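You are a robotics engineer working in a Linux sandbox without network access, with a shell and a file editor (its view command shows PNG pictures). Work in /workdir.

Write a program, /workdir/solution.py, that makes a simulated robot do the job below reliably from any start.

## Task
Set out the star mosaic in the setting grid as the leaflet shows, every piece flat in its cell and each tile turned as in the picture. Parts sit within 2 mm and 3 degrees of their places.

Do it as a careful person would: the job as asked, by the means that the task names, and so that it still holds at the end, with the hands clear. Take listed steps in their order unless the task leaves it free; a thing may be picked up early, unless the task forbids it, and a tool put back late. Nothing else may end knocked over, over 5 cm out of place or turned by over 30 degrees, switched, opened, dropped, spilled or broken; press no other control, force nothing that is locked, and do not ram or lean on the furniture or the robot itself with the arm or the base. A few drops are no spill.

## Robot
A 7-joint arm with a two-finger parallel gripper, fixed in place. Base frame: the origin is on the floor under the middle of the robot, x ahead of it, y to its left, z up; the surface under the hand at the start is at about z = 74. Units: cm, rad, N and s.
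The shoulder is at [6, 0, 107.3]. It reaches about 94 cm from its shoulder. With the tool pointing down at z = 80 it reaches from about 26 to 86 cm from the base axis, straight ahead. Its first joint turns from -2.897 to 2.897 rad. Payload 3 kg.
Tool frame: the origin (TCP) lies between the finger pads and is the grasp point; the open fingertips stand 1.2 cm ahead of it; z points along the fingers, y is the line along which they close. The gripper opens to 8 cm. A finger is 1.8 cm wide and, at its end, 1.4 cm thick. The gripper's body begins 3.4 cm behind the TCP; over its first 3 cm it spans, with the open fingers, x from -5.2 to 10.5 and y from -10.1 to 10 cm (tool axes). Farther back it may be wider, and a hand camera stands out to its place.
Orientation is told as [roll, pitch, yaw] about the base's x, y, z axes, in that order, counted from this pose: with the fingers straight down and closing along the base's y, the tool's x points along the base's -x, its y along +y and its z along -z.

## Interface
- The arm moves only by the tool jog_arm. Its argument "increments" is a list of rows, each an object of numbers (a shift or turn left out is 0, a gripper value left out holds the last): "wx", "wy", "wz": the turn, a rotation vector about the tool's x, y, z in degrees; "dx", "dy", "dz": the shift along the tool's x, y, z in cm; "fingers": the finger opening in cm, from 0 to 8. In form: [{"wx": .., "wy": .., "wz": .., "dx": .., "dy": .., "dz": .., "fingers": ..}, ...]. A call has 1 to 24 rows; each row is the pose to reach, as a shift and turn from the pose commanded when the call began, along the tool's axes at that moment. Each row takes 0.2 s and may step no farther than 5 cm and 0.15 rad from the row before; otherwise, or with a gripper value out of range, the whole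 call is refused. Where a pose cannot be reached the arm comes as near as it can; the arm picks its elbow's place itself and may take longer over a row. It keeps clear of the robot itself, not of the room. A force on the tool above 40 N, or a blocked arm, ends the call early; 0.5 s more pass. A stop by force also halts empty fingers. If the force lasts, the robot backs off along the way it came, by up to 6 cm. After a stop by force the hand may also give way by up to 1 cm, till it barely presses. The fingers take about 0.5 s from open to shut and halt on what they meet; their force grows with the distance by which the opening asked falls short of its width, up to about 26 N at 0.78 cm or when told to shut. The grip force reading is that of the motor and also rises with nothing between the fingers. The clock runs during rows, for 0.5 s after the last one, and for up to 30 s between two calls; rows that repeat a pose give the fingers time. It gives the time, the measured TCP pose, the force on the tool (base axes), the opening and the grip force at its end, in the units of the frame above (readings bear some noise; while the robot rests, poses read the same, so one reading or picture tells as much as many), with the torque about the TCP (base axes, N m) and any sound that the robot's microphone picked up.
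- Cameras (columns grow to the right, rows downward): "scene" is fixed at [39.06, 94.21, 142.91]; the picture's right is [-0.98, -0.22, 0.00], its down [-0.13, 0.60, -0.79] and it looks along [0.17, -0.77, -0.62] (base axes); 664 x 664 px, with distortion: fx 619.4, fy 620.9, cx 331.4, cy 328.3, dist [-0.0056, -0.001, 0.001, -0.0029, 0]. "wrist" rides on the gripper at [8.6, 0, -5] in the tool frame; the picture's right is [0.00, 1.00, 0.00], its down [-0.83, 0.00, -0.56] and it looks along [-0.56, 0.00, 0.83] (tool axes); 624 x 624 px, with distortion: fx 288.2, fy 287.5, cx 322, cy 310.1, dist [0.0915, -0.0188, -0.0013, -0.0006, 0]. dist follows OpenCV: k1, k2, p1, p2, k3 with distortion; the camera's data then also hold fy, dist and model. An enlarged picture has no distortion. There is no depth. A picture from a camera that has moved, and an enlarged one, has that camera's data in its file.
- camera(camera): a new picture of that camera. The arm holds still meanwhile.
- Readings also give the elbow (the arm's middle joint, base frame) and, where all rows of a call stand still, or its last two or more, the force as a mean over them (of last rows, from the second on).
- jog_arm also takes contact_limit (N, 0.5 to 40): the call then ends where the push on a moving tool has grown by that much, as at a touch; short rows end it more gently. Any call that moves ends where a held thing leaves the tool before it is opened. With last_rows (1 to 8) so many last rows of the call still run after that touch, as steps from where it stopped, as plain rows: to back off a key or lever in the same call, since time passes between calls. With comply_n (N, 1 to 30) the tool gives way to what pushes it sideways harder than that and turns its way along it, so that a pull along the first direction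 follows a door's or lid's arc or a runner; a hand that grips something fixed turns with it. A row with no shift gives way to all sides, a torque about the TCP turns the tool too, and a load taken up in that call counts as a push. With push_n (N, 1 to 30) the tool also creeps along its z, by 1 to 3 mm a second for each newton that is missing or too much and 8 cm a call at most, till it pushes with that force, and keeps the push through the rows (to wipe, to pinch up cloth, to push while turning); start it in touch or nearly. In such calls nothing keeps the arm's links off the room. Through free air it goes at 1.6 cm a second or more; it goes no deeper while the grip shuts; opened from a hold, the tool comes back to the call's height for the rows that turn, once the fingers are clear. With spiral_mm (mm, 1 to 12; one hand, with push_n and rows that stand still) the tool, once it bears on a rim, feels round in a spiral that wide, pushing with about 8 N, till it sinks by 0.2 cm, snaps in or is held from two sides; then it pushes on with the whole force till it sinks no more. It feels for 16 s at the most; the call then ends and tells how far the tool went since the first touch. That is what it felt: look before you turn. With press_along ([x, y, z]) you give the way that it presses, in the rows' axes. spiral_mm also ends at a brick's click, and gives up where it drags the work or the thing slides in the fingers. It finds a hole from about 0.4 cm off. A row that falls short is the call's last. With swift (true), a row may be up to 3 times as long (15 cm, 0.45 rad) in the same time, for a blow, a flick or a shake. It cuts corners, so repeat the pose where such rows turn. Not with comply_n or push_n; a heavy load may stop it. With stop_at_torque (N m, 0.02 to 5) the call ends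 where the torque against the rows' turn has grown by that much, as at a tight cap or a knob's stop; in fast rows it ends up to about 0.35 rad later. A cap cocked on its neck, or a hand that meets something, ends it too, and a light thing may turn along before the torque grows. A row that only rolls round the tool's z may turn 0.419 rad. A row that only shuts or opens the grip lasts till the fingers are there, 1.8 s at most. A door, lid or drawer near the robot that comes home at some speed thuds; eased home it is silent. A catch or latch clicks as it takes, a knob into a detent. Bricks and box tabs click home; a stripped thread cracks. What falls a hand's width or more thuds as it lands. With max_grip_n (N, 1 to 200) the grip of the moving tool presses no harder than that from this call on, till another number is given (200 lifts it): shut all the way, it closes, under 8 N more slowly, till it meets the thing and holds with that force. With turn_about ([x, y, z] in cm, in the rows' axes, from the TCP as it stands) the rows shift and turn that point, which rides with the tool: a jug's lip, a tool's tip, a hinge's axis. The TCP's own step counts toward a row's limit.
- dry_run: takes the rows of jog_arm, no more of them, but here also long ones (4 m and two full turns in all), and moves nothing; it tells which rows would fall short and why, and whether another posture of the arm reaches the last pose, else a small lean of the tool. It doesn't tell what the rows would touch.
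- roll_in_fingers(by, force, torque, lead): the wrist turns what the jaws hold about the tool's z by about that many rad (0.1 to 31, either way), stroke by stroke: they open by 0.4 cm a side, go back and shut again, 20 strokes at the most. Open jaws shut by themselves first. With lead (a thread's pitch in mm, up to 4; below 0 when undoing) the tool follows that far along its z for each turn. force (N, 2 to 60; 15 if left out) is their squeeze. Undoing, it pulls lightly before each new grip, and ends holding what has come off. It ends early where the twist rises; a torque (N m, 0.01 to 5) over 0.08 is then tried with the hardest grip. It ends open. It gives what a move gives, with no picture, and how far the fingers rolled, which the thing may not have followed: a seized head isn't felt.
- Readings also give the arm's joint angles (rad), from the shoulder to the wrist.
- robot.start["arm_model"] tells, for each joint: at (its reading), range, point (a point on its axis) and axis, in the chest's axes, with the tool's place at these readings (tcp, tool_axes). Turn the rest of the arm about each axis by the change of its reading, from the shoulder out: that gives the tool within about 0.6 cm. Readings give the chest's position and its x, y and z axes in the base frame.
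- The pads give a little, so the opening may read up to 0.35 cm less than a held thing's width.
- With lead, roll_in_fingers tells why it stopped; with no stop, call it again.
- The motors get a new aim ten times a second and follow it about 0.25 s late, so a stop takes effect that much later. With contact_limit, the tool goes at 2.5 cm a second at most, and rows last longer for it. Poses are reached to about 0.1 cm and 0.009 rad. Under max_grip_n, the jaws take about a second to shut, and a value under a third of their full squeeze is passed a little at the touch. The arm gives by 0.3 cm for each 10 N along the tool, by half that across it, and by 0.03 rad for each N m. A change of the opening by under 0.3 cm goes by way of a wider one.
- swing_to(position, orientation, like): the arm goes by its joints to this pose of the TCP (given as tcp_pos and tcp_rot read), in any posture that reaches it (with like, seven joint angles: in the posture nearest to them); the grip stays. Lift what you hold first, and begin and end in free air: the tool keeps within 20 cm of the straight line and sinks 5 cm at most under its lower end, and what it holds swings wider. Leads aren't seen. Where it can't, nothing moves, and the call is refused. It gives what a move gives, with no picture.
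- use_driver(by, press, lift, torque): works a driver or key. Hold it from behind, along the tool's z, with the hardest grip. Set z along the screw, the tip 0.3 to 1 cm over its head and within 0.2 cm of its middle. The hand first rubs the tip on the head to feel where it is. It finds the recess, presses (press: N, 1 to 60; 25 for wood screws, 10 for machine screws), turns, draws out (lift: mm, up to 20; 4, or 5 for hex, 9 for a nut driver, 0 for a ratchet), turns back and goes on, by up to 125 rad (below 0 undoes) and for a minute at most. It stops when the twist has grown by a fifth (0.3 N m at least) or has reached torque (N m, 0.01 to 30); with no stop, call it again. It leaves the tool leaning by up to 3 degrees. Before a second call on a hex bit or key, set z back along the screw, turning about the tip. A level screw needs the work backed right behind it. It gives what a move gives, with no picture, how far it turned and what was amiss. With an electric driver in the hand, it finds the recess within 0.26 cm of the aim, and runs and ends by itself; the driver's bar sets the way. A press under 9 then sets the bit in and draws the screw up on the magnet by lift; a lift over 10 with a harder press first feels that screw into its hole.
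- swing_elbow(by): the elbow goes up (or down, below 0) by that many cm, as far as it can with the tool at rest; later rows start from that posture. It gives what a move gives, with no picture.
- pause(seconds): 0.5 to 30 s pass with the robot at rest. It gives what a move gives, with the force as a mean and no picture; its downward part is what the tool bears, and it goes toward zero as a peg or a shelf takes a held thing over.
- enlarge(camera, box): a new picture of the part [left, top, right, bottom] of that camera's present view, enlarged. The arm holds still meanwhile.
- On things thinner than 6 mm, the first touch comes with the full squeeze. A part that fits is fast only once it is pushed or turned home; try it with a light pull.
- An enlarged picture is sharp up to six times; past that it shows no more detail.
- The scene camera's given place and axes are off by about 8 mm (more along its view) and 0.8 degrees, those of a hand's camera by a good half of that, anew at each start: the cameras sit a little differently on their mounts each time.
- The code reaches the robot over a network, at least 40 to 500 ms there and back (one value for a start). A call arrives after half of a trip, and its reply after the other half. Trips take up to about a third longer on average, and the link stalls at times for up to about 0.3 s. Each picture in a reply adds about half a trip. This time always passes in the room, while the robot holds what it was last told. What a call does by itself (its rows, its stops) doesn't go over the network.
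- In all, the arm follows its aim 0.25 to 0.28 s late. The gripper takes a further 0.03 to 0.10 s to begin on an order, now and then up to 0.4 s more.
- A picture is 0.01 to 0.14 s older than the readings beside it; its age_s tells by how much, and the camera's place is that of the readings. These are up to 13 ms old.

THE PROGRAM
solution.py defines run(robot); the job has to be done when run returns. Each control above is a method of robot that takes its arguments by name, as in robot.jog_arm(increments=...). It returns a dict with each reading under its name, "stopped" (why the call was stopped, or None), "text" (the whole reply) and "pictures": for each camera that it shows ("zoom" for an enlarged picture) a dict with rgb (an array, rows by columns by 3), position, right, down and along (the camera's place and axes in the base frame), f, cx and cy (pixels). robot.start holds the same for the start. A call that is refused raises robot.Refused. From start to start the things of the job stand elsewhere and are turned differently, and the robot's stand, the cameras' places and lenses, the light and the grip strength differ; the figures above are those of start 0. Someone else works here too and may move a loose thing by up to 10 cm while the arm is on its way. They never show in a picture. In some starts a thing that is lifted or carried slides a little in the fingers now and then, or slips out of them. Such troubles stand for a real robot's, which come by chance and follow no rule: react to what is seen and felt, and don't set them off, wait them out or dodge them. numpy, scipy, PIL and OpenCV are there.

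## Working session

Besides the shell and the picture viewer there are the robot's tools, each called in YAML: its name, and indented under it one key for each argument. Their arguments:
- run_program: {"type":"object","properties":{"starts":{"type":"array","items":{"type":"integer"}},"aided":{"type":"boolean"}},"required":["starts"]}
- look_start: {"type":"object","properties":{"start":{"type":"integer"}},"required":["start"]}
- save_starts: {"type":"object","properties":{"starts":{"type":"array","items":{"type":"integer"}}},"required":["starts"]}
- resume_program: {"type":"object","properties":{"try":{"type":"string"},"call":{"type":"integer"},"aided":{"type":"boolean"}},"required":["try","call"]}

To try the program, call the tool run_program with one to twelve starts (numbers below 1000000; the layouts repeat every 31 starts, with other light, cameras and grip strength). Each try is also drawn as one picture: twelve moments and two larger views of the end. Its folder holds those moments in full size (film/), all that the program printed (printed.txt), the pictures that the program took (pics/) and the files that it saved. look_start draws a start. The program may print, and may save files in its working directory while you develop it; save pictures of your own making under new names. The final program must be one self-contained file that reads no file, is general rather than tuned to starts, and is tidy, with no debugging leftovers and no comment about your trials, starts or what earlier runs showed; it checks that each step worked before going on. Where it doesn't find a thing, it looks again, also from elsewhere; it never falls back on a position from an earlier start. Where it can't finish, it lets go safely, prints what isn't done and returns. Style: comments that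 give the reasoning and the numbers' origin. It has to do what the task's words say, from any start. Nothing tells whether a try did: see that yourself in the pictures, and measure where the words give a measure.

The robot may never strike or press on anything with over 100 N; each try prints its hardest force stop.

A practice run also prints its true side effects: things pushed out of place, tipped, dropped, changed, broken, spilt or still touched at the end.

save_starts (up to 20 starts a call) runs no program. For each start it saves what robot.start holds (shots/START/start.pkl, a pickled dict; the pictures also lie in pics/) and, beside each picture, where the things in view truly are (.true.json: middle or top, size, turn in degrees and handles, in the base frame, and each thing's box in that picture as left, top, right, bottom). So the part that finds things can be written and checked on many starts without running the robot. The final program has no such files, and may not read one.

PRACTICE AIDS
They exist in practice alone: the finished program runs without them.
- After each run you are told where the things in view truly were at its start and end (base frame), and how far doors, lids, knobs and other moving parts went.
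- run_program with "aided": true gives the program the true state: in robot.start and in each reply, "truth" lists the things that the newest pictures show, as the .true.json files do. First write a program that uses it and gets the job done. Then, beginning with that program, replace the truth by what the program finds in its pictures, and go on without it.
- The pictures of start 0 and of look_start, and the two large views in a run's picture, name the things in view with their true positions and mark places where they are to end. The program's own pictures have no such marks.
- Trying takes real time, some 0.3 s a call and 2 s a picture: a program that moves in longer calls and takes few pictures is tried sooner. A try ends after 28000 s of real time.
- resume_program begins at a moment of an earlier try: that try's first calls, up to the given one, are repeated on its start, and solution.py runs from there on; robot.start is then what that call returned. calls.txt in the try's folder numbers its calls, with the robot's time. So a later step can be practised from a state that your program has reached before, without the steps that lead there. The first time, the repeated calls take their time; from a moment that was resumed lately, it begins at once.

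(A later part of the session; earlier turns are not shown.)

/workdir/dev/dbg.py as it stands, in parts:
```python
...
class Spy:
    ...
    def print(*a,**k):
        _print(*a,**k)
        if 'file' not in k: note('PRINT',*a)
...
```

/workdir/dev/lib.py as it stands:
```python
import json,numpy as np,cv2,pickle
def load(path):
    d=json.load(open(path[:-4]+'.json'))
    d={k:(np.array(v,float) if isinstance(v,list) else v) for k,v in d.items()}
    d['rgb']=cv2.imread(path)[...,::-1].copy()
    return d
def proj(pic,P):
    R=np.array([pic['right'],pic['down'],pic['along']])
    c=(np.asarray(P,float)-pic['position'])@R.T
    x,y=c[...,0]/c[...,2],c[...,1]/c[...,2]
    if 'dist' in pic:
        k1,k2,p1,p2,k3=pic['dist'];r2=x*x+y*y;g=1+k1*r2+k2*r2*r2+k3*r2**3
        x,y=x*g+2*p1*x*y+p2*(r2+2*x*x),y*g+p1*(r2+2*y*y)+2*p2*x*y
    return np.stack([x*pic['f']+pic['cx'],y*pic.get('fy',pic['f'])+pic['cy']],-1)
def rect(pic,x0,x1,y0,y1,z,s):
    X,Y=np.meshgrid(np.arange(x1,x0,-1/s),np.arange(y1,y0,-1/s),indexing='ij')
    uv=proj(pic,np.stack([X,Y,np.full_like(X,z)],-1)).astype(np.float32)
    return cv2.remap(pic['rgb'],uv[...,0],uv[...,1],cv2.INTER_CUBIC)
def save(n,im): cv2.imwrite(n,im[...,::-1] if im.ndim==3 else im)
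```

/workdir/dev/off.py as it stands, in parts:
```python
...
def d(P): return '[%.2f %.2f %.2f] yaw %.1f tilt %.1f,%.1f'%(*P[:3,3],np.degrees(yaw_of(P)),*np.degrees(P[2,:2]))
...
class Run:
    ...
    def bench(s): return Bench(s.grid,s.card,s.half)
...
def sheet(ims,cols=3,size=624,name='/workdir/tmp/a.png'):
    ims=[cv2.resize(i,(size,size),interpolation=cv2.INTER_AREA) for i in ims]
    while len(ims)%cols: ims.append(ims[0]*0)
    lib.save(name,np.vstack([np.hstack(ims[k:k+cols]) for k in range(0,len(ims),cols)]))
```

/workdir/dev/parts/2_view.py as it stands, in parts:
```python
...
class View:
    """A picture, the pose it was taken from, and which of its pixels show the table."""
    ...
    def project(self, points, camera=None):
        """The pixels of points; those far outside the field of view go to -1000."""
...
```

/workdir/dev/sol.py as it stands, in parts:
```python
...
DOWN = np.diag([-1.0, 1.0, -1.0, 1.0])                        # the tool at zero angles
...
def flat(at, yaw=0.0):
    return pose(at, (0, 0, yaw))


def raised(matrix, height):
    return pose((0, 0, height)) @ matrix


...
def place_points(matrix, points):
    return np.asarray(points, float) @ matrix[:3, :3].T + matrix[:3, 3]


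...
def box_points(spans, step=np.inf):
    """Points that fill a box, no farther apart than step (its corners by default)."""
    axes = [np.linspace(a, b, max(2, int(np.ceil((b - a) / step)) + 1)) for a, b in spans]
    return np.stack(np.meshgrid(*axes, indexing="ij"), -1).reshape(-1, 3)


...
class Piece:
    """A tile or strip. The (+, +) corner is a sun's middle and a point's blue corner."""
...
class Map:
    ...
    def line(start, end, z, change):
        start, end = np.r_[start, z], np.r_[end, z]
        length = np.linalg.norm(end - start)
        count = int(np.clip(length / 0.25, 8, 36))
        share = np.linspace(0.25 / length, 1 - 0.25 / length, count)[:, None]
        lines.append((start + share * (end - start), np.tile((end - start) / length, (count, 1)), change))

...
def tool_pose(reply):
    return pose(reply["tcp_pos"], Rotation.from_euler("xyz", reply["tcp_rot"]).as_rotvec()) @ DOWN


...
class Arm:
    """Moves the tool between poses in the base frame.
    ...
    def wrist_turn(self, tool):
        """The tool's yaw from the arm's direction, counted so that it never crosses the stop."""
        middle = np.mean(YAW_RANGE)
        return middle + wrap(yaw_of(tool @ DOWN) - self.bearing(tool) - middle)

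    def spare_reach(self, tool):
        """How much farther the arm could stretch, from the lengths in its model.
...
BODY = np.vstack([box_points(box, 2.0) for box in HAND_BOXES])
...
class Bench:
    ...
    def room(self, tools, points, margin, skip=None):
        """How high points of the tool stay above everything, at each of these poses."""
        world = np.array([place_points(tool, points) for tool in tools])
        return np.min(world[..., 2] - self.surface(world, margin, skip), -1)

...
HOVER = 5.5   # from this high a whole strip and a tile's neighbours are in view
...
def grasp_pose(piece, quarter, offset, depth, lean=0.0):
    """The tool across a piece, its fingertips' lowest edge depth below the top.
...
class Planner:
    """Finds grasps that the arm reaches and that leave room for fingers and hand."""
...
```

```bash
cd /workdir; grep -v '^.\{12\}   [spd]' runs/010_start2/trace.txt | cut -c1-170 | grep -v ' scan ' | head -150
```

```text
  33.9 p007 cal [-0.337  0.194  0.139] [0.0019 0.0012 0.0063] [68.14 9.99 75.49] yaw -0.0 tilt 0.0,0.0 [0.3 0.3 0.2 0.2 0.2 0.2 0.2 0.1] 21
  84.2 p011 cal [-0.315 -0.175  0.698] [0.0022 0.0007 0.0061] [68.14 9.99 74.82] yaw -0.0 tilt 0.0,0.0 [0.7 0.6 0.3 0.3 0.3 0.3 0.3 0.2] 28
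  84.2 p011 mount [-0.315 -0.175  0.698] [0.0022 0.0007 0.0061] grid [68.14 9.99 74.82] yaw -0.0 tilt 0.0,0.0 card [90.24 8.65 74.02] yaw 1.5 tilt 0.0,0.0 21.3 loose 19
  84.2 p011     diamond 1.00 [74.74 -9.41 75.02] yaw 76.6 tilt 0.0,-0.0
  84.2 p011     sun 1.00 [62.60 -8.18 75.02] yaw -179.0 tilt -0.0,0.0
  84.2 p011     strip 1.00 [71.37 -35.36 75.02] yaw 2.8 tilt -0.0,0.0
  84.2 p011     sun 1.00 [81.71 -18.75 75.02] yaw -57.6 tilt -0.0,0.0
  84.2 p011     point 1.00 [54.78 -20.09 75.02] yaw -92.4 tilt -0.0,-0.0
  84.2 p011     point 0.99 [54.97 -8.65 75.02] yaw -9.4 tilt 0.0,0.0
  84.2 p011     point 0.98 [73.69 -21.54 75.02] yaw 68.2 tilt 0.0,0.0
  84.2 p011     point 0.98 [85.04 -7.72 75.02] yaw 2.6 tilt 0.0,-0.0
  84.2 p011     strip 0.90 [57.03 -26.42 75.02] yaw 173.0 tilt 0.0,-0.0
  84.2 p011     point 0.84 [46.84 -11.76 75.02] yaw -97.4 tilt 0.0,0.0
  84.2 p011     diamond 1.00 [72.62 28.68 75.02] yaw -2.8 tilt 0.0,-0.0
  84.2 p011     diamond 1.00 [81.79 37.74 75.02] yaw 0.5 tilt 0.0,-0.0
  84.2 p011     diamond 1.00 [46.28 18.30 75.02] yaw 32.0 tilt -0.0,-0.0
  84.2 p011     strip 1.00 [65.93 51.77 75.02] yaw 176.8 tilt 0.0,0.0
  84.2 p011     sun 1.00 [80.85 28.85 75.02] yaw -89.3 tilt 0.0,0.0
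  84.2 p011     point 0.99 [64.68 30.24 75.02] yaw -86.3 tilt 0.0,0.0
  84.2 p011     strip 0.99 [72.77 45.56 75.02] yaw 5.6 tilt -0.0,0.0
  84.2 p011     point 0.99 [56.96 41.14 75.02] yaw -79.0 tilt -0.0,0.0
  84.2 p011     point 0.98 [72.48 36.80 75.02] yaw 85.6 tilt -0.0,-0.0
  84.2 p011 ===== step 2, sun 1
  91.6 p012 plan True sun 0.98 [62.62 -8.17 75.02] yaw -179.1 tilt 0.0,0.0 | grasp [62.62 -8.17 75.84] yaw -89.1 tilt 0.0,-0.0 gap 6.0 
 100.2 p012 picked gap 4.7 held [0.00 -0.00 -0.85] yaw -90.0 tilt -0.0,0.0
 104.1 p013 held [-0.02 -0.02 -0.85] yaw -89.9 tilt 0.0,-0.0 fits 0.93 0.93 1
 109.8 p013   down True [-0.06 0.03 -0.00] yaw 0.2 tilt -0.1,-0.1 lag [ 0.06 -0.03 -0.  ]
 113.7 p014 inspect 0.96 [-0.03 0.07 0.00] yaw -0.2 tilt 0.0,-0.0
 119.3 p014 proud 0.025
 121.0 p014 ===== step 2, sun 2
 124.6 p015 plan True sun 0.98 [81.80 -18.73 75.02] yaw -57.6 tilt -0.0,0.0 | grasp [81.80 -18.73 75.84] yaw -57.6 tilt -0.0,0.0 gap 6.0 
 133.6 p015 picked gap 4.72 held [-0.03 0.00 -0.79] yaw 0.0 tilt -0.0,0.0
 139.2 p016 held [-0.03 0.01 -0.79] yaw -0.3 tilt -0.0,-0.0 fits 0.95 0.95 1
 144.2 p016   down True [-0.03 0.00 0.39] yaw -0.0 tilt -0.1,0.2 lag [ 0.    0.03 -0.  ]
 148.1 p017 inspect 0.99 [-0.01 0.05 -0.00] yaw 0.1 tilt -0.0,0.0
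 154.1 p017 proud -0.005
 156.0 p017 ===== step 2, sun 3
 162.7 p018 plan False sun 0.99 [80.84 28.83 75.02] yaw -89.6 tilt 0.0,0.0 | grasp [80.69 28.83 75.51] yaw 0.4 tilt 6.9,-0.0 gap 6.0 | goal [56.72 32.57 75.02] yaw -89.6 
 172.9 p018 picked gap 4.72 held [0.10 -0.00 -0.50] yaw -90.0 tilt -0.0,-6.9
 186.8 p019 plan True sun 0.99 [56.83 32.64 75.02] yaw -89.7 tilt 0.0,-0.0 | grasp [56.83 32.64 75.84] yaw 0.3 tilt -0.0,-0.0 gap 6.0 
 195.5 p019 picked gap 4.7 held [0.01 0.00 -0.84] yaw -90.0 tilt -0.0,0.0
 200.0 p020 held [0.07 -0.01 -0.84] yaw -90.1 tilt -0.0,-0.0 fits 0.88 0.88 1
 205.4 p020   down True [0.03 -0.00 -0.01] yaw 0.1 tilt -0.2,0.1 lag [ 0.04 -0.01 -0.  ]
 209.3 p021 inspect 0.91 [0.00 0.04 -0.00] yaw -0.0 tilt -0.0,-0.0
 214.6 p021 proud 0.015
 216.3 p021 ===== step 2, sun 4
 216.3 p021 SURVEY sun
 246.6 p027 plan True sun 0.99 [48.44 30.54 75.02] yaw 174.1 tilt -0.0,-0.0 | grasp [48.44 30.54 75.84] yaw -5.9 tilt 0.0,0.0 gap 6.0 
 255.7 p027 picked gap 4.7 held [0.07 0.00 -0.82] yaw -180.0 tilt -0.0,-0.0
 260.9 p028 held [0.08 -0.01 -0.82] yaw 179.8 tilt 0.0,0.0 fits 0.96 0.96 1
 265.7 p028   down True [-0.04 0.06 0.37] yaw 0.1 tilt 0.0,0.0 lag [-0.06 -0.04 -0.  ]
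 269.5 p029 inspect 1.00 [0.04 -0.02 -0.00] yaw 0.1 tilt -0.0,-0.0
 275.6 p029 proud 0.025
 277.3 p029 ===== step 3, point 1
 280.1 p030 plan True point 0.98 [54.97 -8.65 75.02] yaw -9.5 tilt -0.0,-0.0 | grasp [54.97 -8.65 75.84] yaw -99.5 tilt 0.0,-0.0 gap 6.0 
 288.8 p030 picked gap 4.71 held [-0.04 0.00 -0.78] yaw 90.0 tilt 0.0,0.0
 293.7 p031 held [-0.08 -0.01 -0.78] yaw 90.0 tilt -0.0,0.0 fits 0.87 0.87 1
 299.2 p031   down True [-0.05 0.01 0.02] yaw -0.1 tilt -0.0,0.0 lag [-0.01 -0.05 -0.  ]
 303.0 p032 inspect 0.99 [-0.04 0.02 0.00] yaw -0.1 tilt -0.0,-0.0
 308.5 p032 proud 0.035
 310.2 p032 ===== step 3, point 2
 313.3 p033 plan True point 1.00 [72.54 36.82 75.02] yaw 85.3 tilt -0.0,0.0 | grasp [72.54 36.82 75.84] yaw -4.7 tilt -0.0,-0.0 gap 6.0 
 324.8 p033 picked gap 4.7 held [0.02 0.00 -0.76] yaw 90.0 tilt 0.0,-0.0
 329.5 p034 held [0.05 -0.00 -0.76] yaw 90.1 tilt 0.0,-0.0 fits 0.96 0.96 1
 335.1 p034   down True [-0.01 0.05 -0.01] yaw -0.1 tilt 0.2,0.1 lag [ 0.01 -0.05 -0.  ]
 338.8 p035 inspect 0.92 [0.03 0.04 -0.00] yaw -0.0 tilt 0.0,0.0
 344.8 p035 proud 0.015
 346.5 p035 ===== step 3, point 3
 351.4 p036 plan True point 1.00 [64.69 30.26 75.02] yaw -86.5 tilt -0.0,-0.0 | grasp [64.69 30.26 75.84] yaw -176.5 tilt 0.0,-0.0 gap 6.0 
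 360.7 p036 picked gap 4.73 held [-0.07 0.00 -0.77] yaw 90.0 tilt 0.0,0.0
 364.6 p037 held [-0.10 -0.01 -0.77] yaw 90.0 tilt -0.0,-0.0 fits 0.94 0.94 1
 370.1 p037   down True [-0.02 -0.01 0.01] yaw 0.2 tilt -0.1,0.0 lag [-0.01  0.02 -0.  ]
 374.0 p038 inspect 1.00 [-0.01 -0.01 -0.00] yaw 0.1 tilt -0.0,-0.0
 379.4 p038 proud 0.025
 381.1 p038 ===== step 3, point 4
 384.6 p039 plan True point 1.00 [73.69 -21.54 75.02] yaw 68.0 tilt 0.0,0.0 | grasp [73.69 -21.54 75.84] yaw 158.0 tilt 0.0,-0.0 gap 6.0 
 393.3 p039 picked gap 4.7 held [0.04 -0.00 -0.76] yaw -90.0 tilt -0.0,-0.0
 397.5 p040 held [0.00 -0.01 -0.76] yaw -90.0 tilt -0.0,-0.0 fits 0.94 0.94 1
 402.9 p040   down True [0.03 0.04 0.00] yaw -0.2 tilt 0.2,0.0 lag [ 0.03  0.04 -0.  ]
 406.8 p041 inspect 1.00 [-0.01 0.03 -0.00] yaw 0.0 tilt -0.0,-0.0
 412.3 p041 proud 0.015
 414.0 p041 ===== step 4, point 1
 417.1 p042 plan True point 0.94 [46.85 -11.74 75.02] yaw -97.5 tilt 0.0,-0.0 | grasp [46.85 -11.74 75.84] yaw 82.5 tilt -0.0,0.0 gap 6.0 
 426.1 p042 picked gap 4.7 held [-0.04 0.00 -0.88] yaw -180.0 tilt 0.0,-0.0
 431.5 p043 held [-0.07 0.00 -0.88] yaw -180.0 tilt 0.0,0.0 fits 0.97 0.97 1
 436.4 p043   down True [-0.03 0.02 0.33] yaw 0.0 tilt 0.0,0.0 lag [ 0.03 -0.02 -0.  ]
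 440.3 p044 inspect 0.98 [0.02 0.01 0.00] yaw 0.0 tilt -0.0,-0.0
 445.9 p044 proud 0.005
 447.5 p044 ===== step 4, point 2
 451.3 p045 plan True point 0.99 [56.95 41.12 75.02] yaw -79.1 tilt -0.0,0.0 | grasp [56.95 41.12 75.84] yaw 10.9 tilt 0.0,0.0 gap 6.0 
 459.9 p045 picked gap 4.73 held [-0.01 -0.00 -0.81] yaw -90.0 tilt -0.0,-0.0
 464.4 p046 held [-0.02 -0.02 -0.81] yaw -90.1 tilt -0.0,0.0 fits 0.88 0.88 1
 469.1 p046   down True [-0.01 0.08 0.38] yaw 0.1 tilt 0.1,0.1 lag [ 0.08  0.01 -0.  ]
 473.0 p047 inspect 0.99 [-0.01 -0.02 -0.00] yaw 0.2 tilt 0.0,-0.0
 479.1 p047 proud 0.015
 480.9 p047 ===== step 4, point 3
 484.8 p048 plan True point 1.00 [54.76 -20.10 75.02] yaw -92.4 tilt -0.0,0.0 | grasp [54.76 -20.10 75.84] yaw -2.4 tilt 0.0,0.0 gap 6.0 
 493.9 p048 picked gap 4.72 held [-0.08 0.00 -0.80] yaw -90.0 tilt 0.0,0.0
 499.1 p049 held [-0.04 0.00 -0.80] yaw -90.1 tilt -0.0,0.0 fits 0.95 0.95 1
 503.7 p049   down True [-0.00 0.06 0.40] yaw 0.1 tilt -0.2,-0.0 lag [-0.    0.06 -0.  ]
 507.6 p050 inspect 0.94 [0.03 -0.03 -0.00] yaw -0.3 tilt 0.0,0.0
 513.1 p050 proud 0.015
 514.8 p050 ===== step 4, point 4
 521.8 p051 plan False point 1.00 [85.09 -7.71 75.02] yaw 3.0 tilt 0.0,-0.0 | grasp [84.94 -7.71 75.51] yaw 3.0 tilt 6.9,-0.0 gap 6.0 | goal [80.56 -17.64 75.02] yaw 3.0 
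 533.2 p051 picked gap 4.74 held [0.10 0.00 -0.46] yaw 0.0 tilt -6.9,0.0
 545.9 p052 plan True point 1.00 [80.55 -17.59 75.02] yaw 3.1 tilt 0.0,-0.0 | grasp [80.55 -17.59 75.84] yaw 3.1 tilt 0.0,-0.0 gap 6.0 
 554.9 p052 picked gap 4.71 held [-0.02 0.00 -0.84] yaw 0.0 tilt 0.0,-0.0
 559.4 p053 held [-0.03 0.00 -0.84] yaw -0.0 tilt -0.0,-0.0 fits 0.98 0.98 1
 564.2 p053   down True [-0.04 -0.06 0.36] yaw -0.1 tilt -0.2,-0.0 lag [ 0.06 -0.04 -0.  ]
 568.1 p054 inspect 0.91 [0.00 -0.03 -0.00] yaw -0.0 tilt 0.0,0.0
 573.6 p054 proud 0.015
 575.3 p054 ===== step 5, diamond 1
 577.7 p055 plan True diamond 1.00 [74.81 -9.43 75.02] yaw 76.7 tilt 0.0,0.0 | grasp [74.81 -9.43 75.84] yaw 76.7 tilt 0.0,0.0 gap 6.0 
 586.9 p055 picked gap 4.7 held [-0.05 -0.00 -0.78] yaw 0.0 tilt -0.0,-0.0
 591.5 p056 held [-0.05 -0.01 -0.78] yaw -0.1 tilt 0.0,-0.0 fits 0.89 0.89 1
 596.4 p056   down True [0.05 -0.01 0.40] yaw -0.0 tilt -0.1,0.3 lag [ 0.02  0.05 -0.  ]
 600.4 p057 inspect 0.99 [0.05 0.06 -0.00] yaw 0.4 tilt 0.0,0.0
 606.0 p057 proud 0.025
 607.7 p057 ===== step 5, diamond 2
 609.8 p058 plan True diamond 1.00 [72.63 28.67 75.02] yaw -2.6 tilt -0.0,0.0 | grasp [72.63 28.67 75.84] yaw 87.4 tilt 0.0,0.0 gap 6.0 
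 618.8 p058 picked gap 4.71 held [-0.01 -0.00 -0.80] yaw -90.0 tilt -0.0,0.0
 621.9 p059 held [-0.01 -0.02 -0.80] yaw -89.8 tilt -0.0,0.0 fits 0.80 0.80 1
 626.9 p059   down True [0.00 -0.07 0.40] yaw 0.2 tilt 0.3,-0.1 lag [-0.   -0.07 -0.  ]
 630.8 p060 inspect 0.99 [-0.05 -0.02 -0.00] yaw 0.4 tilt -0.0,-0.0
 637.0 p060 proud 0.005
 638.7 p060 ===== step 5, diamond 3
 641.3 p061 plan True diamond 1.00 [46.29 18.28 75.02] yaw 32.1 tilt 0.0,0.0 | grasp [46.29 18.28 75.84] yaw 122.1 tilt 0.0,-0.0 gap 6.0 
 650.0 p061 picked gap 4.7 held [0.07 0.00 -0.78] yaw -90.0 tilt 0.0,-0.0
 653.7 p062 held [0.04 -0.02 -0.78] yaw -89.8 tilt -0.0,0.0 fits 0.83 0.83 1
 658.0 p062   down True [-0.05 -0.02 0.44] yaw -0.1 tilt -0.1,0.0 lag [-0.05 -0.02 -0.  ]
 662.0 p063 inspect 0.94 [-0.05 -0.02 -0.00] yaw 0.5 tilt -0.0,-0.0
 667.8 p063 proud 0.005
 669.5 p063 ===== step 5, diamond 4
 677.1 p064 plan False diamond 1.00 [81.83 37.75 75.02] yaw 0.7 tilt -0.0,-0.0 | grasp [81.37 37.74 75.67] yaw -179.3 tilt -22.3,0.0 gap 6.0 | goal [74.61 35.52 75.02] ya
 688.1 p064 picked gap 4.72 held [-0.17 0.00 -0.75] yaw -180.0 tilt -22.3,0.0
 700.8 p065 plan True diamond 1.00 [74.68 35.50 75.02] yaw 0.7 tilt -0.0,0.0 | grasp [74.68 35.50 75.84] yaw -179.3 tilt 0.0,-0.0 gap 6.0 
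 709.3 p065 picked gap 4.7 held [-0.03 0.00 -0.86] yaw -180.0 tilt 0.0,0.0
 714.6 p066 held [-0.07 -0.00 -0.86] yaw -180.0 tilt -0.0,0.0 fits 0.91 0.91 1
 719.8 p066   down True [0.06 0.02 0.35] yaw -0.1 tilt -0.1,0.1 lag [ 0.06  0.02 -0.  ]
 723.7 p067 inspect 1.00 [-0.01 0.03 0.00] yaw -0.1 tilt -0.0,-0.0
 729.2 p067 proud 0.005
 730.9 p067 ===== step 6, strip 1
 739.8 p068 plan True strip 0.83 [56.95 -26.44 75.02] yaw 173.3 tilt 0.0,0.0 | grasp [55.96 -26.33 75.84] yaw -6.7 tilt -0.0,-0.0 gap 3.0 
 748.3 p068 picked gap 1.73 held [0.97 0.00 -0.78] yaw -180.0 tilt -0.0,-0.0
 755.3 p069 held [1.11 0.01 -1.09] yaw 179.9 tilt 0.4,0.2 fits 0.54 0.97 19
 760.9 p069   down True [-0.02 -0.03 0.15] yaw -0.0 tilt 0.1,0.3 lag [-0.04  0.02 -0.  ]
 764.9 p070 inspect 0.90 [-0.07 -0.09 0.00] yaw -0.0 tilt 0.0,0.0
 770.6 p070 proud 0.005
 772.3 p070 ===== step 6, strip 2
 776.9 p071 plan True strip 0.65 [71.56 -35.39 75.02] yaw 2.7 tilt -0.0,-0.0 | grasp [70.56 -35.44 75.84] yaw 2.7 tilt -0.0,-0.0 gap 3.0 
```

View /workdir/runs/010_start2/film.png

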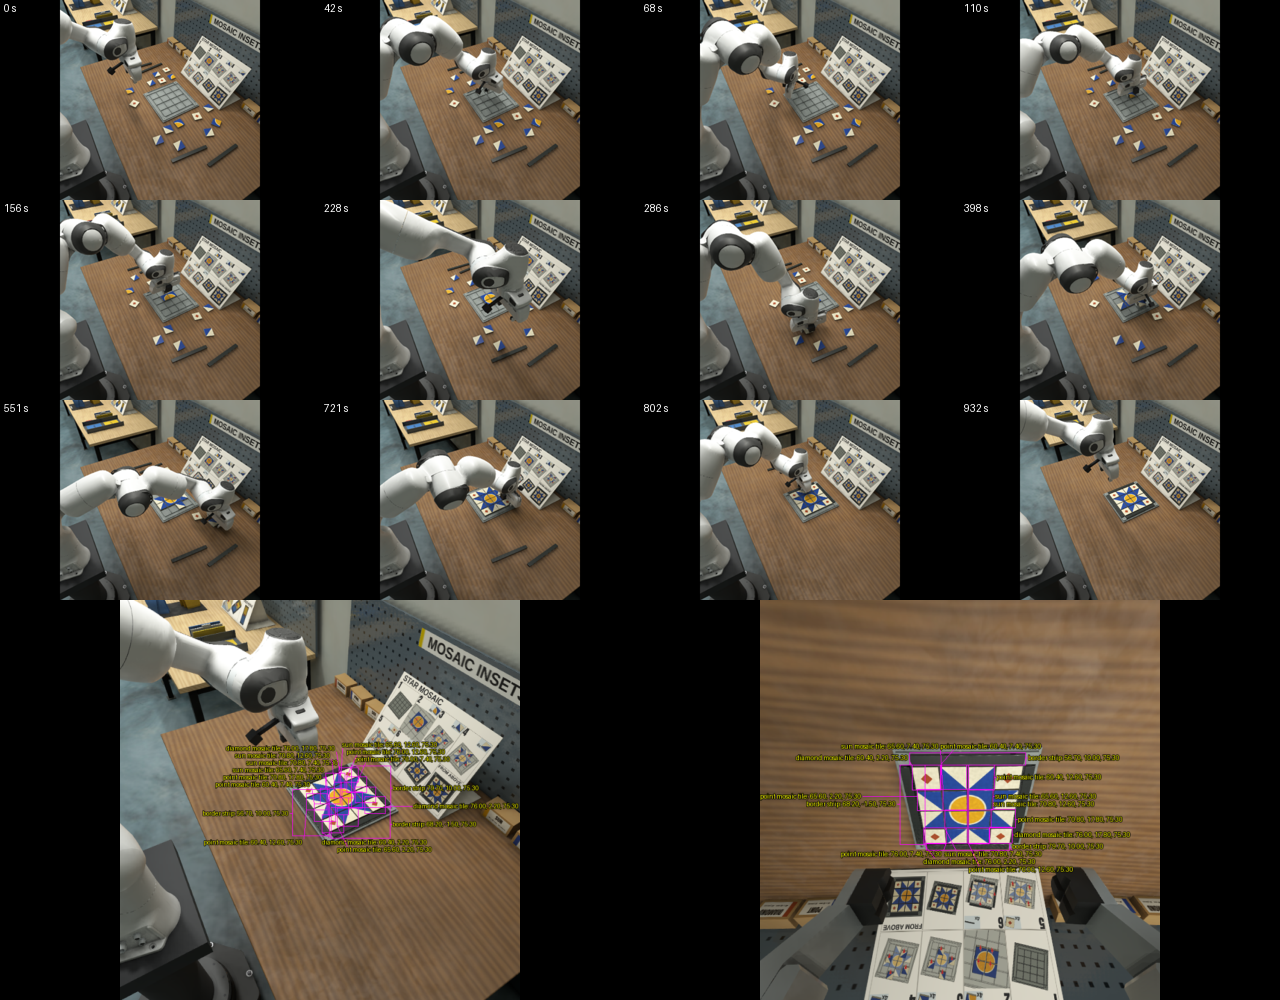

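```bash
cd /workdir && grep -v ' scan ' runs/010_start2/trace.txt | cut -c1-190 | sed -n '151,200p'; tail -5 runs/010_start1/trace.txt | cut -c1-200; tail -3 runs/010_start3/trace.txt | cut -c1-200; python3 - <<'EOF'
import pickle,numpy as np
for n in ('010_start1','010_start3'):
  log=pickle.load(open(f'/workdir/runs/{n}/log.pkl','rb'))
  dr=[e for e in log if e[0]=='call' and e[1]=='dry_run']
  print(n,len(dr))
  for e in dr[-40:][::6]: print(len(e[2]['increments']),e[3]['text'][:400].replace('\n',' | '))
EOF
```

```text
 786.2 p071 picked gap 1.74 held [0.92 0.00 -0.88] yaw -0.0 tilt 0.0,-0.0
 796.0 p072 held [0.88 -0.00 -0.88] yaw 0.0 tilt 0.0,-0.0 fits 0.99 0.99 1
 800.9 p072   down True [0.02 -0.06 0.31] yaw 0.2 tilt 0.1,-0.0 lag [ 0.02 -0.06 -0.  ]
 805.0 p073 inspect 0.94 [0.08 -0.12 0.00] yaw 0.1 tilt 0.0,-0.0
 811.2 p073 proud 0.015
 813.0 p073 ===== step 6, strip 3
 816.4 p074 plan True strip 0.69 [66.05 51.78 75.02] yaw 176.9 tilt 0.0,0.0 | grasp [65.05 51.84 75.84] yaw -3.1 tilt -0.0,-0.0 gap 3.0 
 825.0 p074 picked gap 1.71 held [1.02 0.00 -0.78] yaw -180.0 tilt 0.0,0.0
 832.3 p075 held [1.02 -0.00 -0.78] yaw -179.9 tilt 0.0,0.0 fits 1.00 1.00 1
 836.8 p075   down True [-0.00 -0.04 0.41] yaw -0.1 tilt -0.2,0.0 lag [ 0.04 -0.   -0.  ]
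 840.7 p076 inspect 0.88 [0.02 0.04 -0.00] yaw -0.3 tilt -0.0,0.0
 846.0 p076 proud 0.015
 847.8 p076 ===== step 6, strip 4
 855.3 p077 plan False strip 0.73 [72.92 45.56 75.02] yaw 5.5 tilt -0.0,-0.0 | grasp [70.63 45.34 75.42] yaw 5.5 tilt -0.0,-0.0 gap 3.0 | goal [70.14 42.91 75.02] yaw 5.5 tilt 0.0,0.0
 868.3 p077 picked gap 1.77 held [2.24 0.00 -0.40] yaw 0.0 tilt 0.0,-0.0
 879.8 p078 plan True strip 0.69 [70.22 42.98 75.02] yaw 5.7 tilt -0.0,-0.0 | grasp [69.22 42.88 75.84] yaw 5.7 tilt -0.0,-0.0 gap 3.0 
 888.3 p078 picked gap 1.73 held [0.94 -0.00 -0.76] yaw 0.0 tilt 0.0,0.0
 895.5 p079 held [0.90 -0.01 -0.76] yaw 0.0 tilt 0.0,-0.0 fits 0.92 0.92 1
 900.0 p079   down True [0.04 0.01 0.41] yaw 0.0 tilt 0.1,0.2 lag [ 0.03  0.   -0.  ]
 903.9 p080 inspect 0.88 [-0.11 -0.02 -0.00] yaw -0.4 tilt 0.0,0.0
 909.4 p080 proud -0.005
 926.7 p083 doubtful []
 926.7 p083 PRINT The mosaic is set out.
 200.7 p020   down True [-0.00 -0.10 0.13] yaw -0.0 tilt 0.0,0.0 lag [-0.  -0.1 -0. ]
 204.3 p021 inspect 0.91 [-0.05 0.05 -0.00] yaw -0.5 tilt 0.0,0.0
 209.4 p021 proud -0.010
 211.0 p021 ===== step 2, sun 4
 211.0 p021 PRINT Not done (no sun can be gripped): step 2, sun 4; step 3, point 1; step 3, point 2; step 3, point 3; step 3, point 4; step 4, point 1; step 4, point 2; step 4, point 3; step 4, point 
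 634.2 p059 proud -0.010
 635.8 p059 ===== step 5, diamond 4
 635.8 p059 PRINT Not done (no diamond can be gripped): step 5, diamond 4; step 6, strip 1; step 6, strip 2; step 6, strip 3; step 6, strip 4
010_start1 4
5 every row is in reach
010_start3 8
3 every row is in reach
2 every row is in reach
```

```bash
cd /workdir && cat >> dev/off.py <<'EOF'
class FakeRobot:
    class Refused(Exception): pass
    def __init__(s): s.start=pickle.load(open('/workdir/shots/0/start.pkl','rb'))
    def dry_run(s,**k): return {'text':'ok'}
EOF
cat > tmp/f1.py <<'EOF'
import sys;sys.path.insert(0,'/workdir/dev')
from off import *
for name,kind,xy,yaw in (('010_start1','sun',(90.4,-16.6),68),('010_start3','diamond',(85.3,36.9),-115)):
    r=Run(name);b=r.bench();arm=Arm(FakeRobot());pl=Planner(arm,b)
    print(d(b.card),b.card_half,arm.shoulder)
    p=Piece(kind,flat((*xy,b.table+1),np.radians(yaw)))
    for q in range(4):
        for off in (-1.4,0,1.4):
          row=[]
          for lean in (-0.6,-0.4,-0.24,0,0.3,0.4,0.5,0.6,0.7,0.8):
            g=grasp_pose(p,q,off,0.8,lean)
            row.append('%5.1f/%5.1f/%4.1f'%(arm.spare_reach(g),arm.spare_reach(raised(g,HOVER)),b.room([g],BODY,0.3)[0]))
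          print(q,off,'turn %.1f'%arm.wrist_turn(g),' '.join(row))
EOF
python3 tmp/f1.py; python3 -c "
import pickle,numpy as np
s=pickle.load(open('/workdir/shots/0/start.pkl','rb'));print(s['arm_model'])"
```

```text
[87.46 10.89 74.03] yaw 1.6 tilt 0.0,0.0 21.424203694595036 [  6.01  -0.01 107.31]
0 -1.4 turn 1.4  -5.7/ -4.8/-1.4  -5.6/ -4.8/-0.9  -5.7/ -5.1/-1.7  -6.4/ -5.8/-2.2  -7.7/ -7.1/-3.7  -8.3/ -7.7/-7.6  -9.0/ -8.3/-11.9  -9.7/ -9.0/-16.2 -10.5/ -9.7/-17.7 -11.3/-10.5/-21.6
0 0 turn 1.4  -5.7/ -4.9/-1.4  -5.7/ -5.0/-1.5  -5.9/ -5.2/-1.7  -6.6/ -6.0/-2.2  -8.1/ -7.5/-10.1  -8.7/ -8.1/-14.4  -9.4/ -8.8/-18.5 -10.2/ -9.5/-19.5 -10.9/-10.2/-21.8 -11.8/-11.0/-22.7
0 1.4 turn 1.4  -5.8/ -5.0/-1.5  -5.8/ -5.1/-2.2  -6.1/ -5.4/-2.1  -6.9/ -6.3/-7.9  -8.4/ -7.9/-15.2  -9.1/ -8.5/-19.2  -9.8/ -9.2/-20.0 -10.6/ -9.9/-22.2 -11.4/-10.7/-23.0 -12.3/-11.5/-23.9
1 -1.4 turn 3.0 -21.4/-20.9/-22.5 -16.7/-16.3/-20.7 -13.1/-12.6/-19.1  -8.0/ -7.4/-16.4  -2.6/ -1.8/-12.3  -1.2/ -0.2/-10.9  -0.1/  1.0/-9.6   0.8/  2.1/-8.2   1.4/  2.9/-6.9   1.7/  3.4/-5.7
1 0 turn 2.9 -20.0/-19.6/-20.5 -15.4/-14.9/-18.4 -11.7/-11.3/-16.9  -6.6/ -6.0/-14.2  -1.3/ -0.4/-10.1   0.1/  1.1/-8.7   1.2/  2.4/-7.3   2.1/  3.4/-6.0   2.7/  4.2/-4.7   3.0/  4.7/-3.5
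1 1.4 turn 2.9 -18.6/-18.2/-18.4 -14.0/-13.6/-16.2 -10.3/ -9.9/-14.6  -5.3/ -4.6/-12.0   0.1/  1.0/-7.9   1.4/  2.5/-6.5   2.6/  3.7/-5.1   3.4/  4.8/-3.8   4.0/  5.5/-2.5   4.3/  6.0/-1.3
2 -1.4 turn -1.8 -10.6/ -9.9/-22.2  -9.1/ -8.5/-19.2  -8.1/ -7.5/-14.9  -6.9/ -6.3/-12.0  -6.0/ -5.3/-7.5  -5.8/ -5.1/-6.1  -5.8/ -5.0/-4.6  -5.8/ -5.0/-3.3  -5.9/ -5.0/-1.6  -6.1/ -5.1/-1.7
2 0 turn -1.8 -10.2/ -9.5/-19.5  -8.7/ -8.1/-15.8  -7.7/ -7.2/-14.0  -6.6/ -6.0/-11.0  -5.8/ -5.1/-6.6  -5.7/ -5.0/-5.1  -5.7/ -4.9/-3.7  -5.7/ -4.9/-0.5  -5.9/ -5.0/-0.5  -6.1/ -5.1/-0.5
2 1.4 turn -1.7  -9.7/ -9.0/-16.8  -8.3/ -7.7/-14.8  -7.4/ -6.8/-13.0  -6.4/ -5.8/-10.0  -5.6/ -5.0/-5.6  -5.6/ -4.8/-0.9  -5.6/ -4.8/-0.7  -5.7/ -4.8/ 0.4  -5.8/ -4.9/ 0.6  -6.1/ -5.1/ 0.3
3 -1.4 turn -0.2   3.4/  4.8/-3.8   1.4/  2.5/-6.5  -0.9/ -0.0/-8.7  -5.3/ -4.6/-12.0 -11.7/-11.3/-15.2 -14.0/-13.6/-16.2 -16.3/-15.9/-17.1 -18.6/-18.2/-18.4 -20.9/-20.4/-20.3 -23.1/-22.6/-21.6
3 0 turn -0.2   2.1/  3.4/-6.0   0.1/  1.1/-8.7  -2.2/ -1.4/-10.9  -6.6/ -6.0/-14.2 -13.1/-12.6/-17.5 -15.4/-14.9/-18.4 -17.7/-17.3/-19.3 -20.0/-19.6/-20.5 -22.3/-21.8/-21.8 -24.5/-24.0/-22.9
3 1.4 turn -0.2   0.8/  2.1/-8.2  -1.2/ -0.2/-10.9  -3.6/ -2.8/-13.1  -8.0/ -7.4/-16.4 -14.4/-14.0/-19.7 -16.7/-16.3/-20.7 -19.0/-18.6/-21.5 -21.4/-20.9/-22.5 -23.6/-23.2/-23.5 -25.9/-25.4/-24.4
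[87.22 10.46 74.02] yaw -1.2 tilt 0.0,0.0 21.504383459263135 [  6.01  -0.01 107.31]
0 -1.4 turn 3.8 -19.8/-19.4/-4.1 -16.1/-15.6/-5.6 -13.2/-12.7/-5.4  -9.1/ -8.5/-6.7  -4.9/ -4.1/-6.9  -3.8/ -2.9/-6.7  -2.8/ -1.8/-6.5  -2.0/ -0.9/-6.4  -1.4/ -0.2/-6.9  -0.9/  0.4/-7.5
0 0 turn 3.8 -18.7/-18.2/-5.1 -15.0/-14.5/-6.4 -12.1/-11.6/-6.0  -8.1/ -7.5/-6.9  -3.9/ -3.1/-6.6  -2.8/ -1.9/-6.1  -1.8/ -0.8/-5.8  -1.1/  0.1/-5.5  -0.4/  0.8/-5.9   0.0/  1.4/-6.6
0 1.4 turn 3.9 -17.5/-17.1/-6.1 -13.8/-13.4/-7.2 -11.0/-10.5/-6.6  -7.0/ -6.4/-7.2  -2.9/ -2.1/-5.6  -1.8/ -0.9/-5.6  -0.9/  0.2/-5.0  -0.1/  1.0/-4.5   0.5/  1.8/-5.0   1.0/  2.3/-5.6
1 -1.4 turn -0.9  -1.5/ -0.4/-1.4  -2.8/ -2.0/ 0.7  -4.3/ -3.6/ 2.4  -7.2/ -6.6/ 4.8 -11.4/-10.9/ 1.7 -13.0/-12.5/ 0.8 -14.5/-14.0/-0.8 -16.1/-15.6/-2.7 -17.8/-17.2/-4.6 -19.4/-18.7/-6.4
1 0 turn -0.9  -2.2/ -1.2/-1.4  -3.7/ -2.8/ 0.7  -5.2/ -4.5/ 2.4  -8.1/ -7.5/ 2.8 -12.4/-11.9/-0.5 -13.9/-13.4/-2.2 -15.5/-15.0/-3.4 -17.1/-16.6/-4.9 -18.8/-18.2/-6.8 -20.4/-19.8/-9.9
1 1.4 turn -0.9  -3.0/ -2.0/-1.4  -4.5/ -3.6/ 0.7  -6.0/ -5.3/ 2.4  -9.0/ -8.4/ 0.5 -13.3/-12.8/-4.0 -14.9/-14.4/-5.0 -16.5/-16.0/-6.4 -18.2/-17.6/-8.4 -19.8/-19.2/-10.3 -21.4/-20.8/-12.1
2 -1.4 turn 0.7  -0.1/  1.0/-4.5  -1.8/ -0.9/-5.6  -3.6/ -2.8/-5.9  -7.0/ -6.4/-7.2 -12.0/-11.6/-6.8 -13.8/-13.4/-7.2 -15.7/-15.2/-5.7 -17.5/-17.1/-6.1 -19.4/-18.9/-6.5 -21.2/-20.6/-4.8
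2 0 turn 0.7  -1.1/  0.1/-5.5  -2.8/ -1.9/-6.1  -4.6/ -3.9/-6.1  -8.1/ -7.5/-6.9 -13.1/-12.7/-6.1 -15.0/-14.5/-6.4 -16.8/-16.4/-4.8 -18.7/-18.2/-5.1 -20.5/-20.0/-5.4 -22.4/-21.8/-3.7
2 1.4 turn 0.7  -2.0/ -0.9/-6.4  -3.8/ -2.9/-6.7  -5.6/ -4.9/-7.1  -9.1/ -8.5/-6.7 -14.2/-13.8/-5.5 -16.1/-15.6/-5.6 -17.9/-17.5/-3.9 -19.8/-19.4/-4.1 -21.7/-21.2/-4.4 -23.5/-23.0/-4.4
3 -1.4 turn 2.3 -18.2/-17.6/-18.2 -14.9/-14.4/-16.1 -12.4/-11.9/-14.2  -9.0/ -8.4/-10.5  -5.4/ -4.6/-3.0  -4.5/ -3.6/-0.9  -3.7/ -2.7/ 1.4  -3.0/ -2.0/ 1.6  -2.5/ -1.4/ 0.9  -2.1/ -0.9/ 0.3
3 0 turn 2.3 -17.1/-16.6/-16.0 -13.9/-13.4/-13.9 -11.4/-10.9/-11.0  -8.1/ -7.5/-6.9  -4.6/ -3.8/-0.8  -3.7/ -2.8/ 1.4  -2.9/ -1.9/ 2.2  -2.2/ -1.2/ 1.6  -1.7/ -0.6/ 0.9  -1.3/ -0.1/ 0.3
3 1.4 turn 2.2 -16.1/-15.6/-13.8 -13.0/-12.5/-10.3 -10.5/-10.0/-8.3  -7.2/ -6.6/-4.6  -3.7/ -3.0/ 1.4  -2.8/ -2.0/ 2.8  -2.1/ -1.1/ 2.2  -1.5/ -0.4/ 1.6  -1.0/  0.2/ 0.9  -0.6/  0.6/ 0.3
{'at': [0.91944, -0.00017, 0.0082, 2.24606, 0.0, 0.89588, 0.92764], 'range': [[-2.86234, 2.86234], [-1.72788, 1.72788], [-2.86234, 2.86234], [0.10472, 3.03687], [-2.86234, 2.86234], [-0.57596, 3.12414], [-3.64774, 2.07694]], 'point': [[6.0, 0.0, 0.0], [6.0, 0.0, 0.0], [6.0, 0.0, 31.6], [10.94, 6.6, 31.6], [32.01, 34.71, 14.04], [32.01, 34.71, 14.04], [37.29, 41.75, 3.34]], 'axis': [[0.0, 0.0, 1.0], [-0.7953, 0.6062, 0.0], [-0.0001, -0.0001, 1.0], [-0.8002, 0.5997, 0.0], [0.4681, 0.6247, -0.6251], [-0.8003, 0.5996, -0.0001], [-0.0001, -0.0002, -1.0]], 'slides': [False, False, False, False, False, False, False], 'tcp': [37.29, 41.75, -6.66], 'tool_axes': [[-1.0, -0.0001, 0.0001], [-0.0001, 1.0, -0.0002], [-0.0001, -0.0002, -1.0]]}
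```

```bash
cd /workdir && cat > tmp/h1.py <<'EOF'
import sys;sys.path.insert(0,'/workdir/dev')
from off import *
ims=[]
for n in (0,3,9,12,15,18):
    s=pickle.load(open(f'shots/{n}/start.pkl','rb'));v=View(s['pictures']['scene']);T=tool_pose(s)
    c=v.project(place_points(T,(2,0,-8)));S=4;R=80
    x0,y0=int(c[0]-R),int(c[1]-R)
    im=cv2.warpAffine(v.raw,np.array([[S,0,-x0*S],[0,S,-y0*S]],float),(2*R*S,2*R*S),flags=cv2.INTER_CUBIC)
    for box,col in ((((-5.2,5.2),(-10.1,10.1),(-6.4,-3.4)),(0,255,0)),(((5.2,10.5),(-3,3),(-8,-3.4)),(255,0,0))):
        P=box_points(box);px=(v.project(place_points(T,P))-(x0,y0))*S
        for i in range(8):
            for j in range(i):
                if (P[i]!=P[j]).sum()==1: cv2.line(im,tuple(map(int,px[i])),tuple(map(int,px[j])),col,1)
    ims.append(im);print(d(T@DOWN))
sheet(ims,3,640)
EOF
python3 tmp/h1.py
```

```text
[37.28 41.73 100.64] yaw 0.0 tilt 0.0,0.0
[30.15 38.24 99.24] yaw 0.0 tilt 0.0,0.0
[53.27 8.11 101.02] yaw 0.0 tilt 0.0,0.0
[43.92 20.58 102.73] yaw 0.1 tilt 0.0,0.0
[36.62 40.39 99.09] yaw 0.0 tilt 0.0,0.0
[41.15 33.73 102.41] yaw 0.0 tilt 0.0,0.0
```

View /workdir/tmp/a.png

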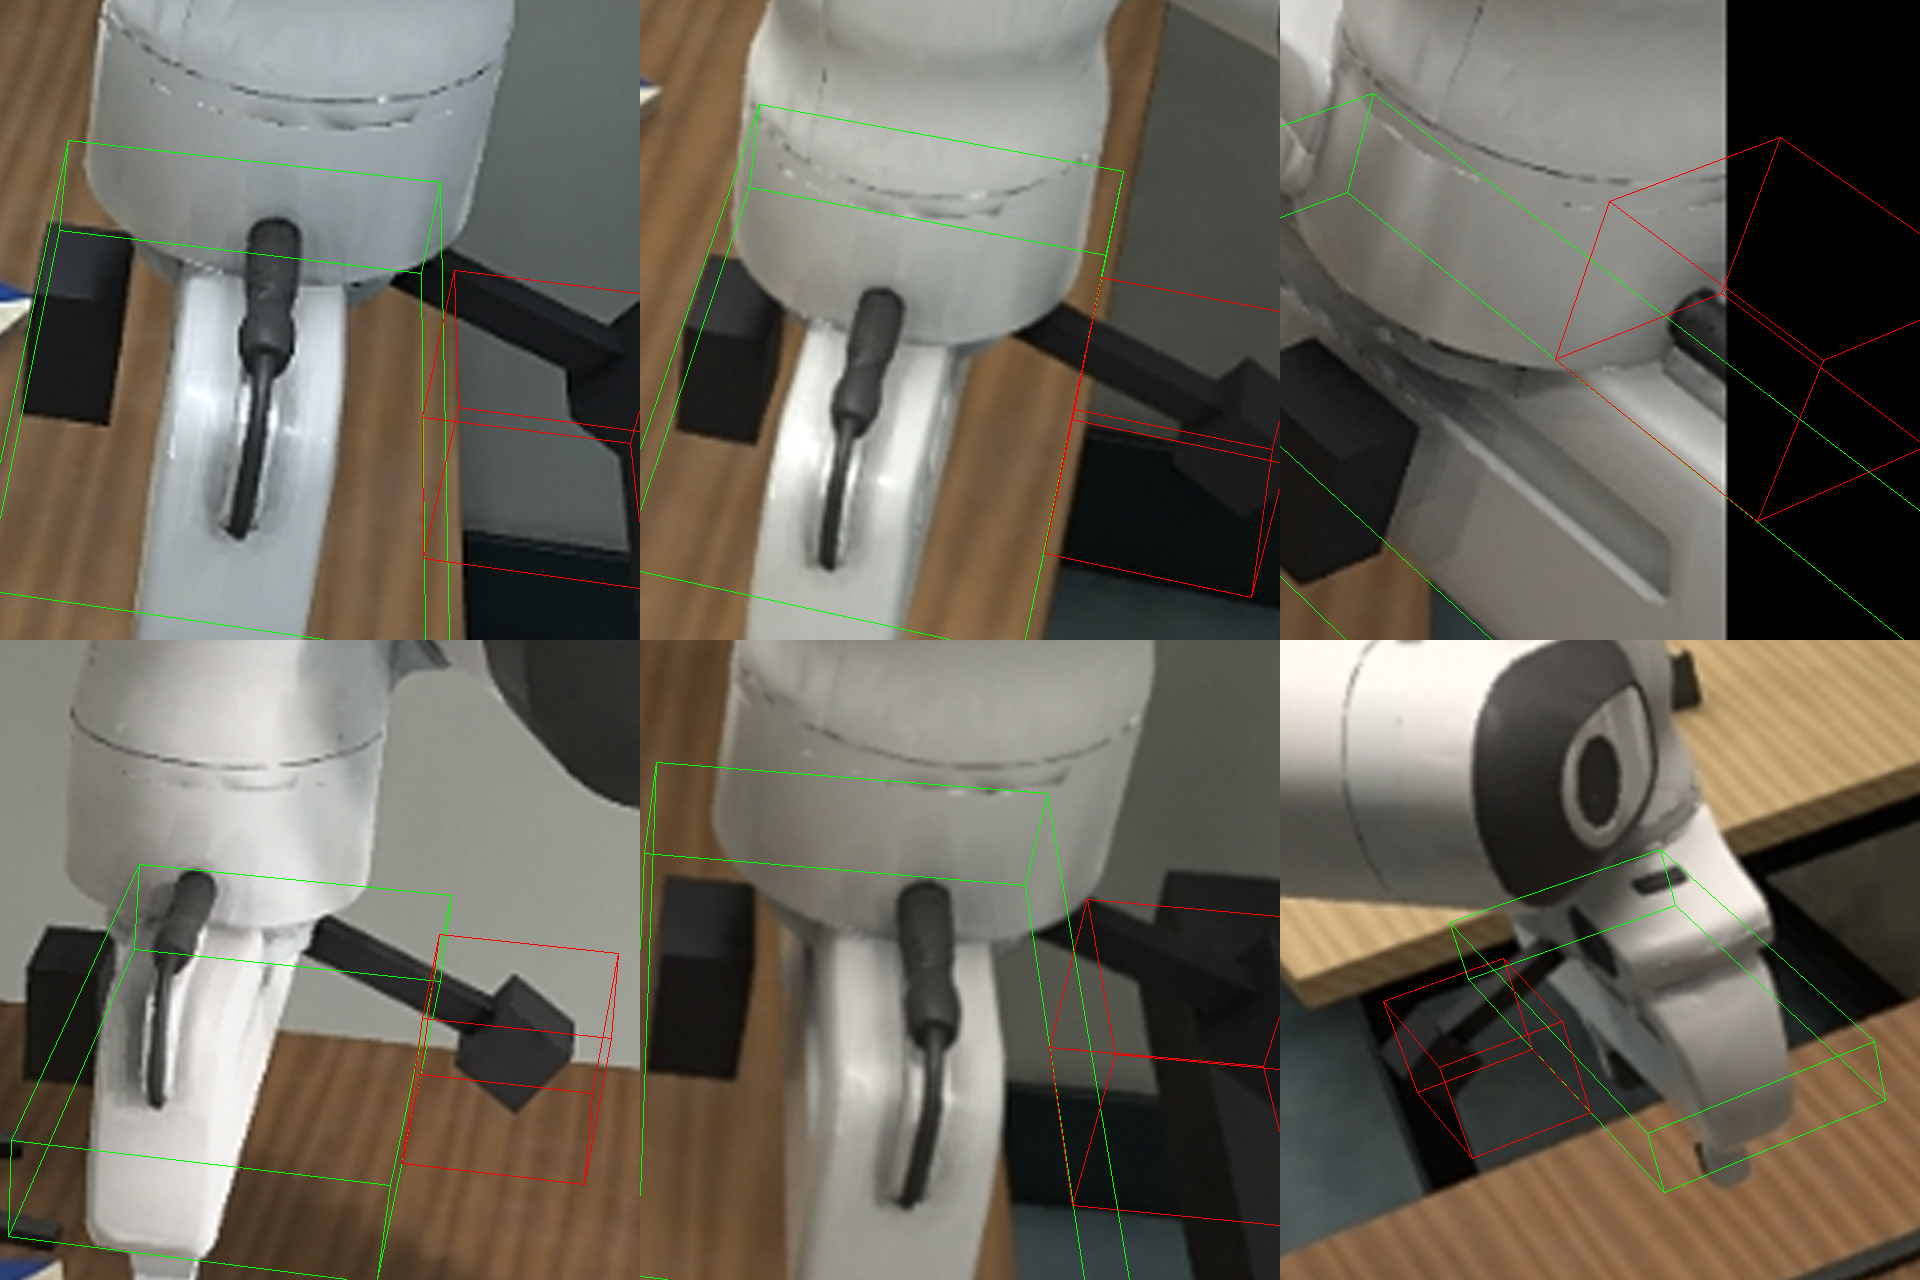

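```bash
cd /workdir && cat > tmp/h1.py <<'EOF'
import sys;sys.path.insert(0,'/workdir/dev')
from off import *
ims=[]
BOX=(((-2.2,2.2),(-10.3,10.3),(-9.5,-3.4)),((-5.3,3.2),(-3,3),(-10,-5.0)),((5.2,10.5),(-3,3),(-8,-3.4)))
for n in (0,12,18,7,5,14):
    s=pickle.load(open(f'shots/{n}/start.pkl','rb'));v=View(s['pictures']['scene']);T=tool_pose(s)
    c=v.project(place_points(T,(2,0,-7)));R=int(15*v.focal[0]/np.linalg.norm(v.camera[:3,3]-T[:3,3]));S=320/R
    x0,y0=int(c[0]-R),int(c[1]-R)
    im=cv2.warpAffine(v.raw,np.array([[S,0,-x0*S],[0,S,-y0*S]],float),(640,640),flags=cv2.INTER_CUBIC)
    for box,col in zip(BOX,((0,255,0),(0,200,255),(255,0,0))):
        P=box_points(box);px=(v.project(place_points(T,P))-(x0,y0))*S
        for i in range(8):
            for j in range(i):
                if (P[i]!=P[j]).sum()==1: cv2.line(im,tuple(map(int,px[i])),tuple(map(int,px[j])),col,1)
    ims.append(im)
sheet(ims,3,640)
EOF
python3 tmp/h1.py
```

```text
(no output)
```

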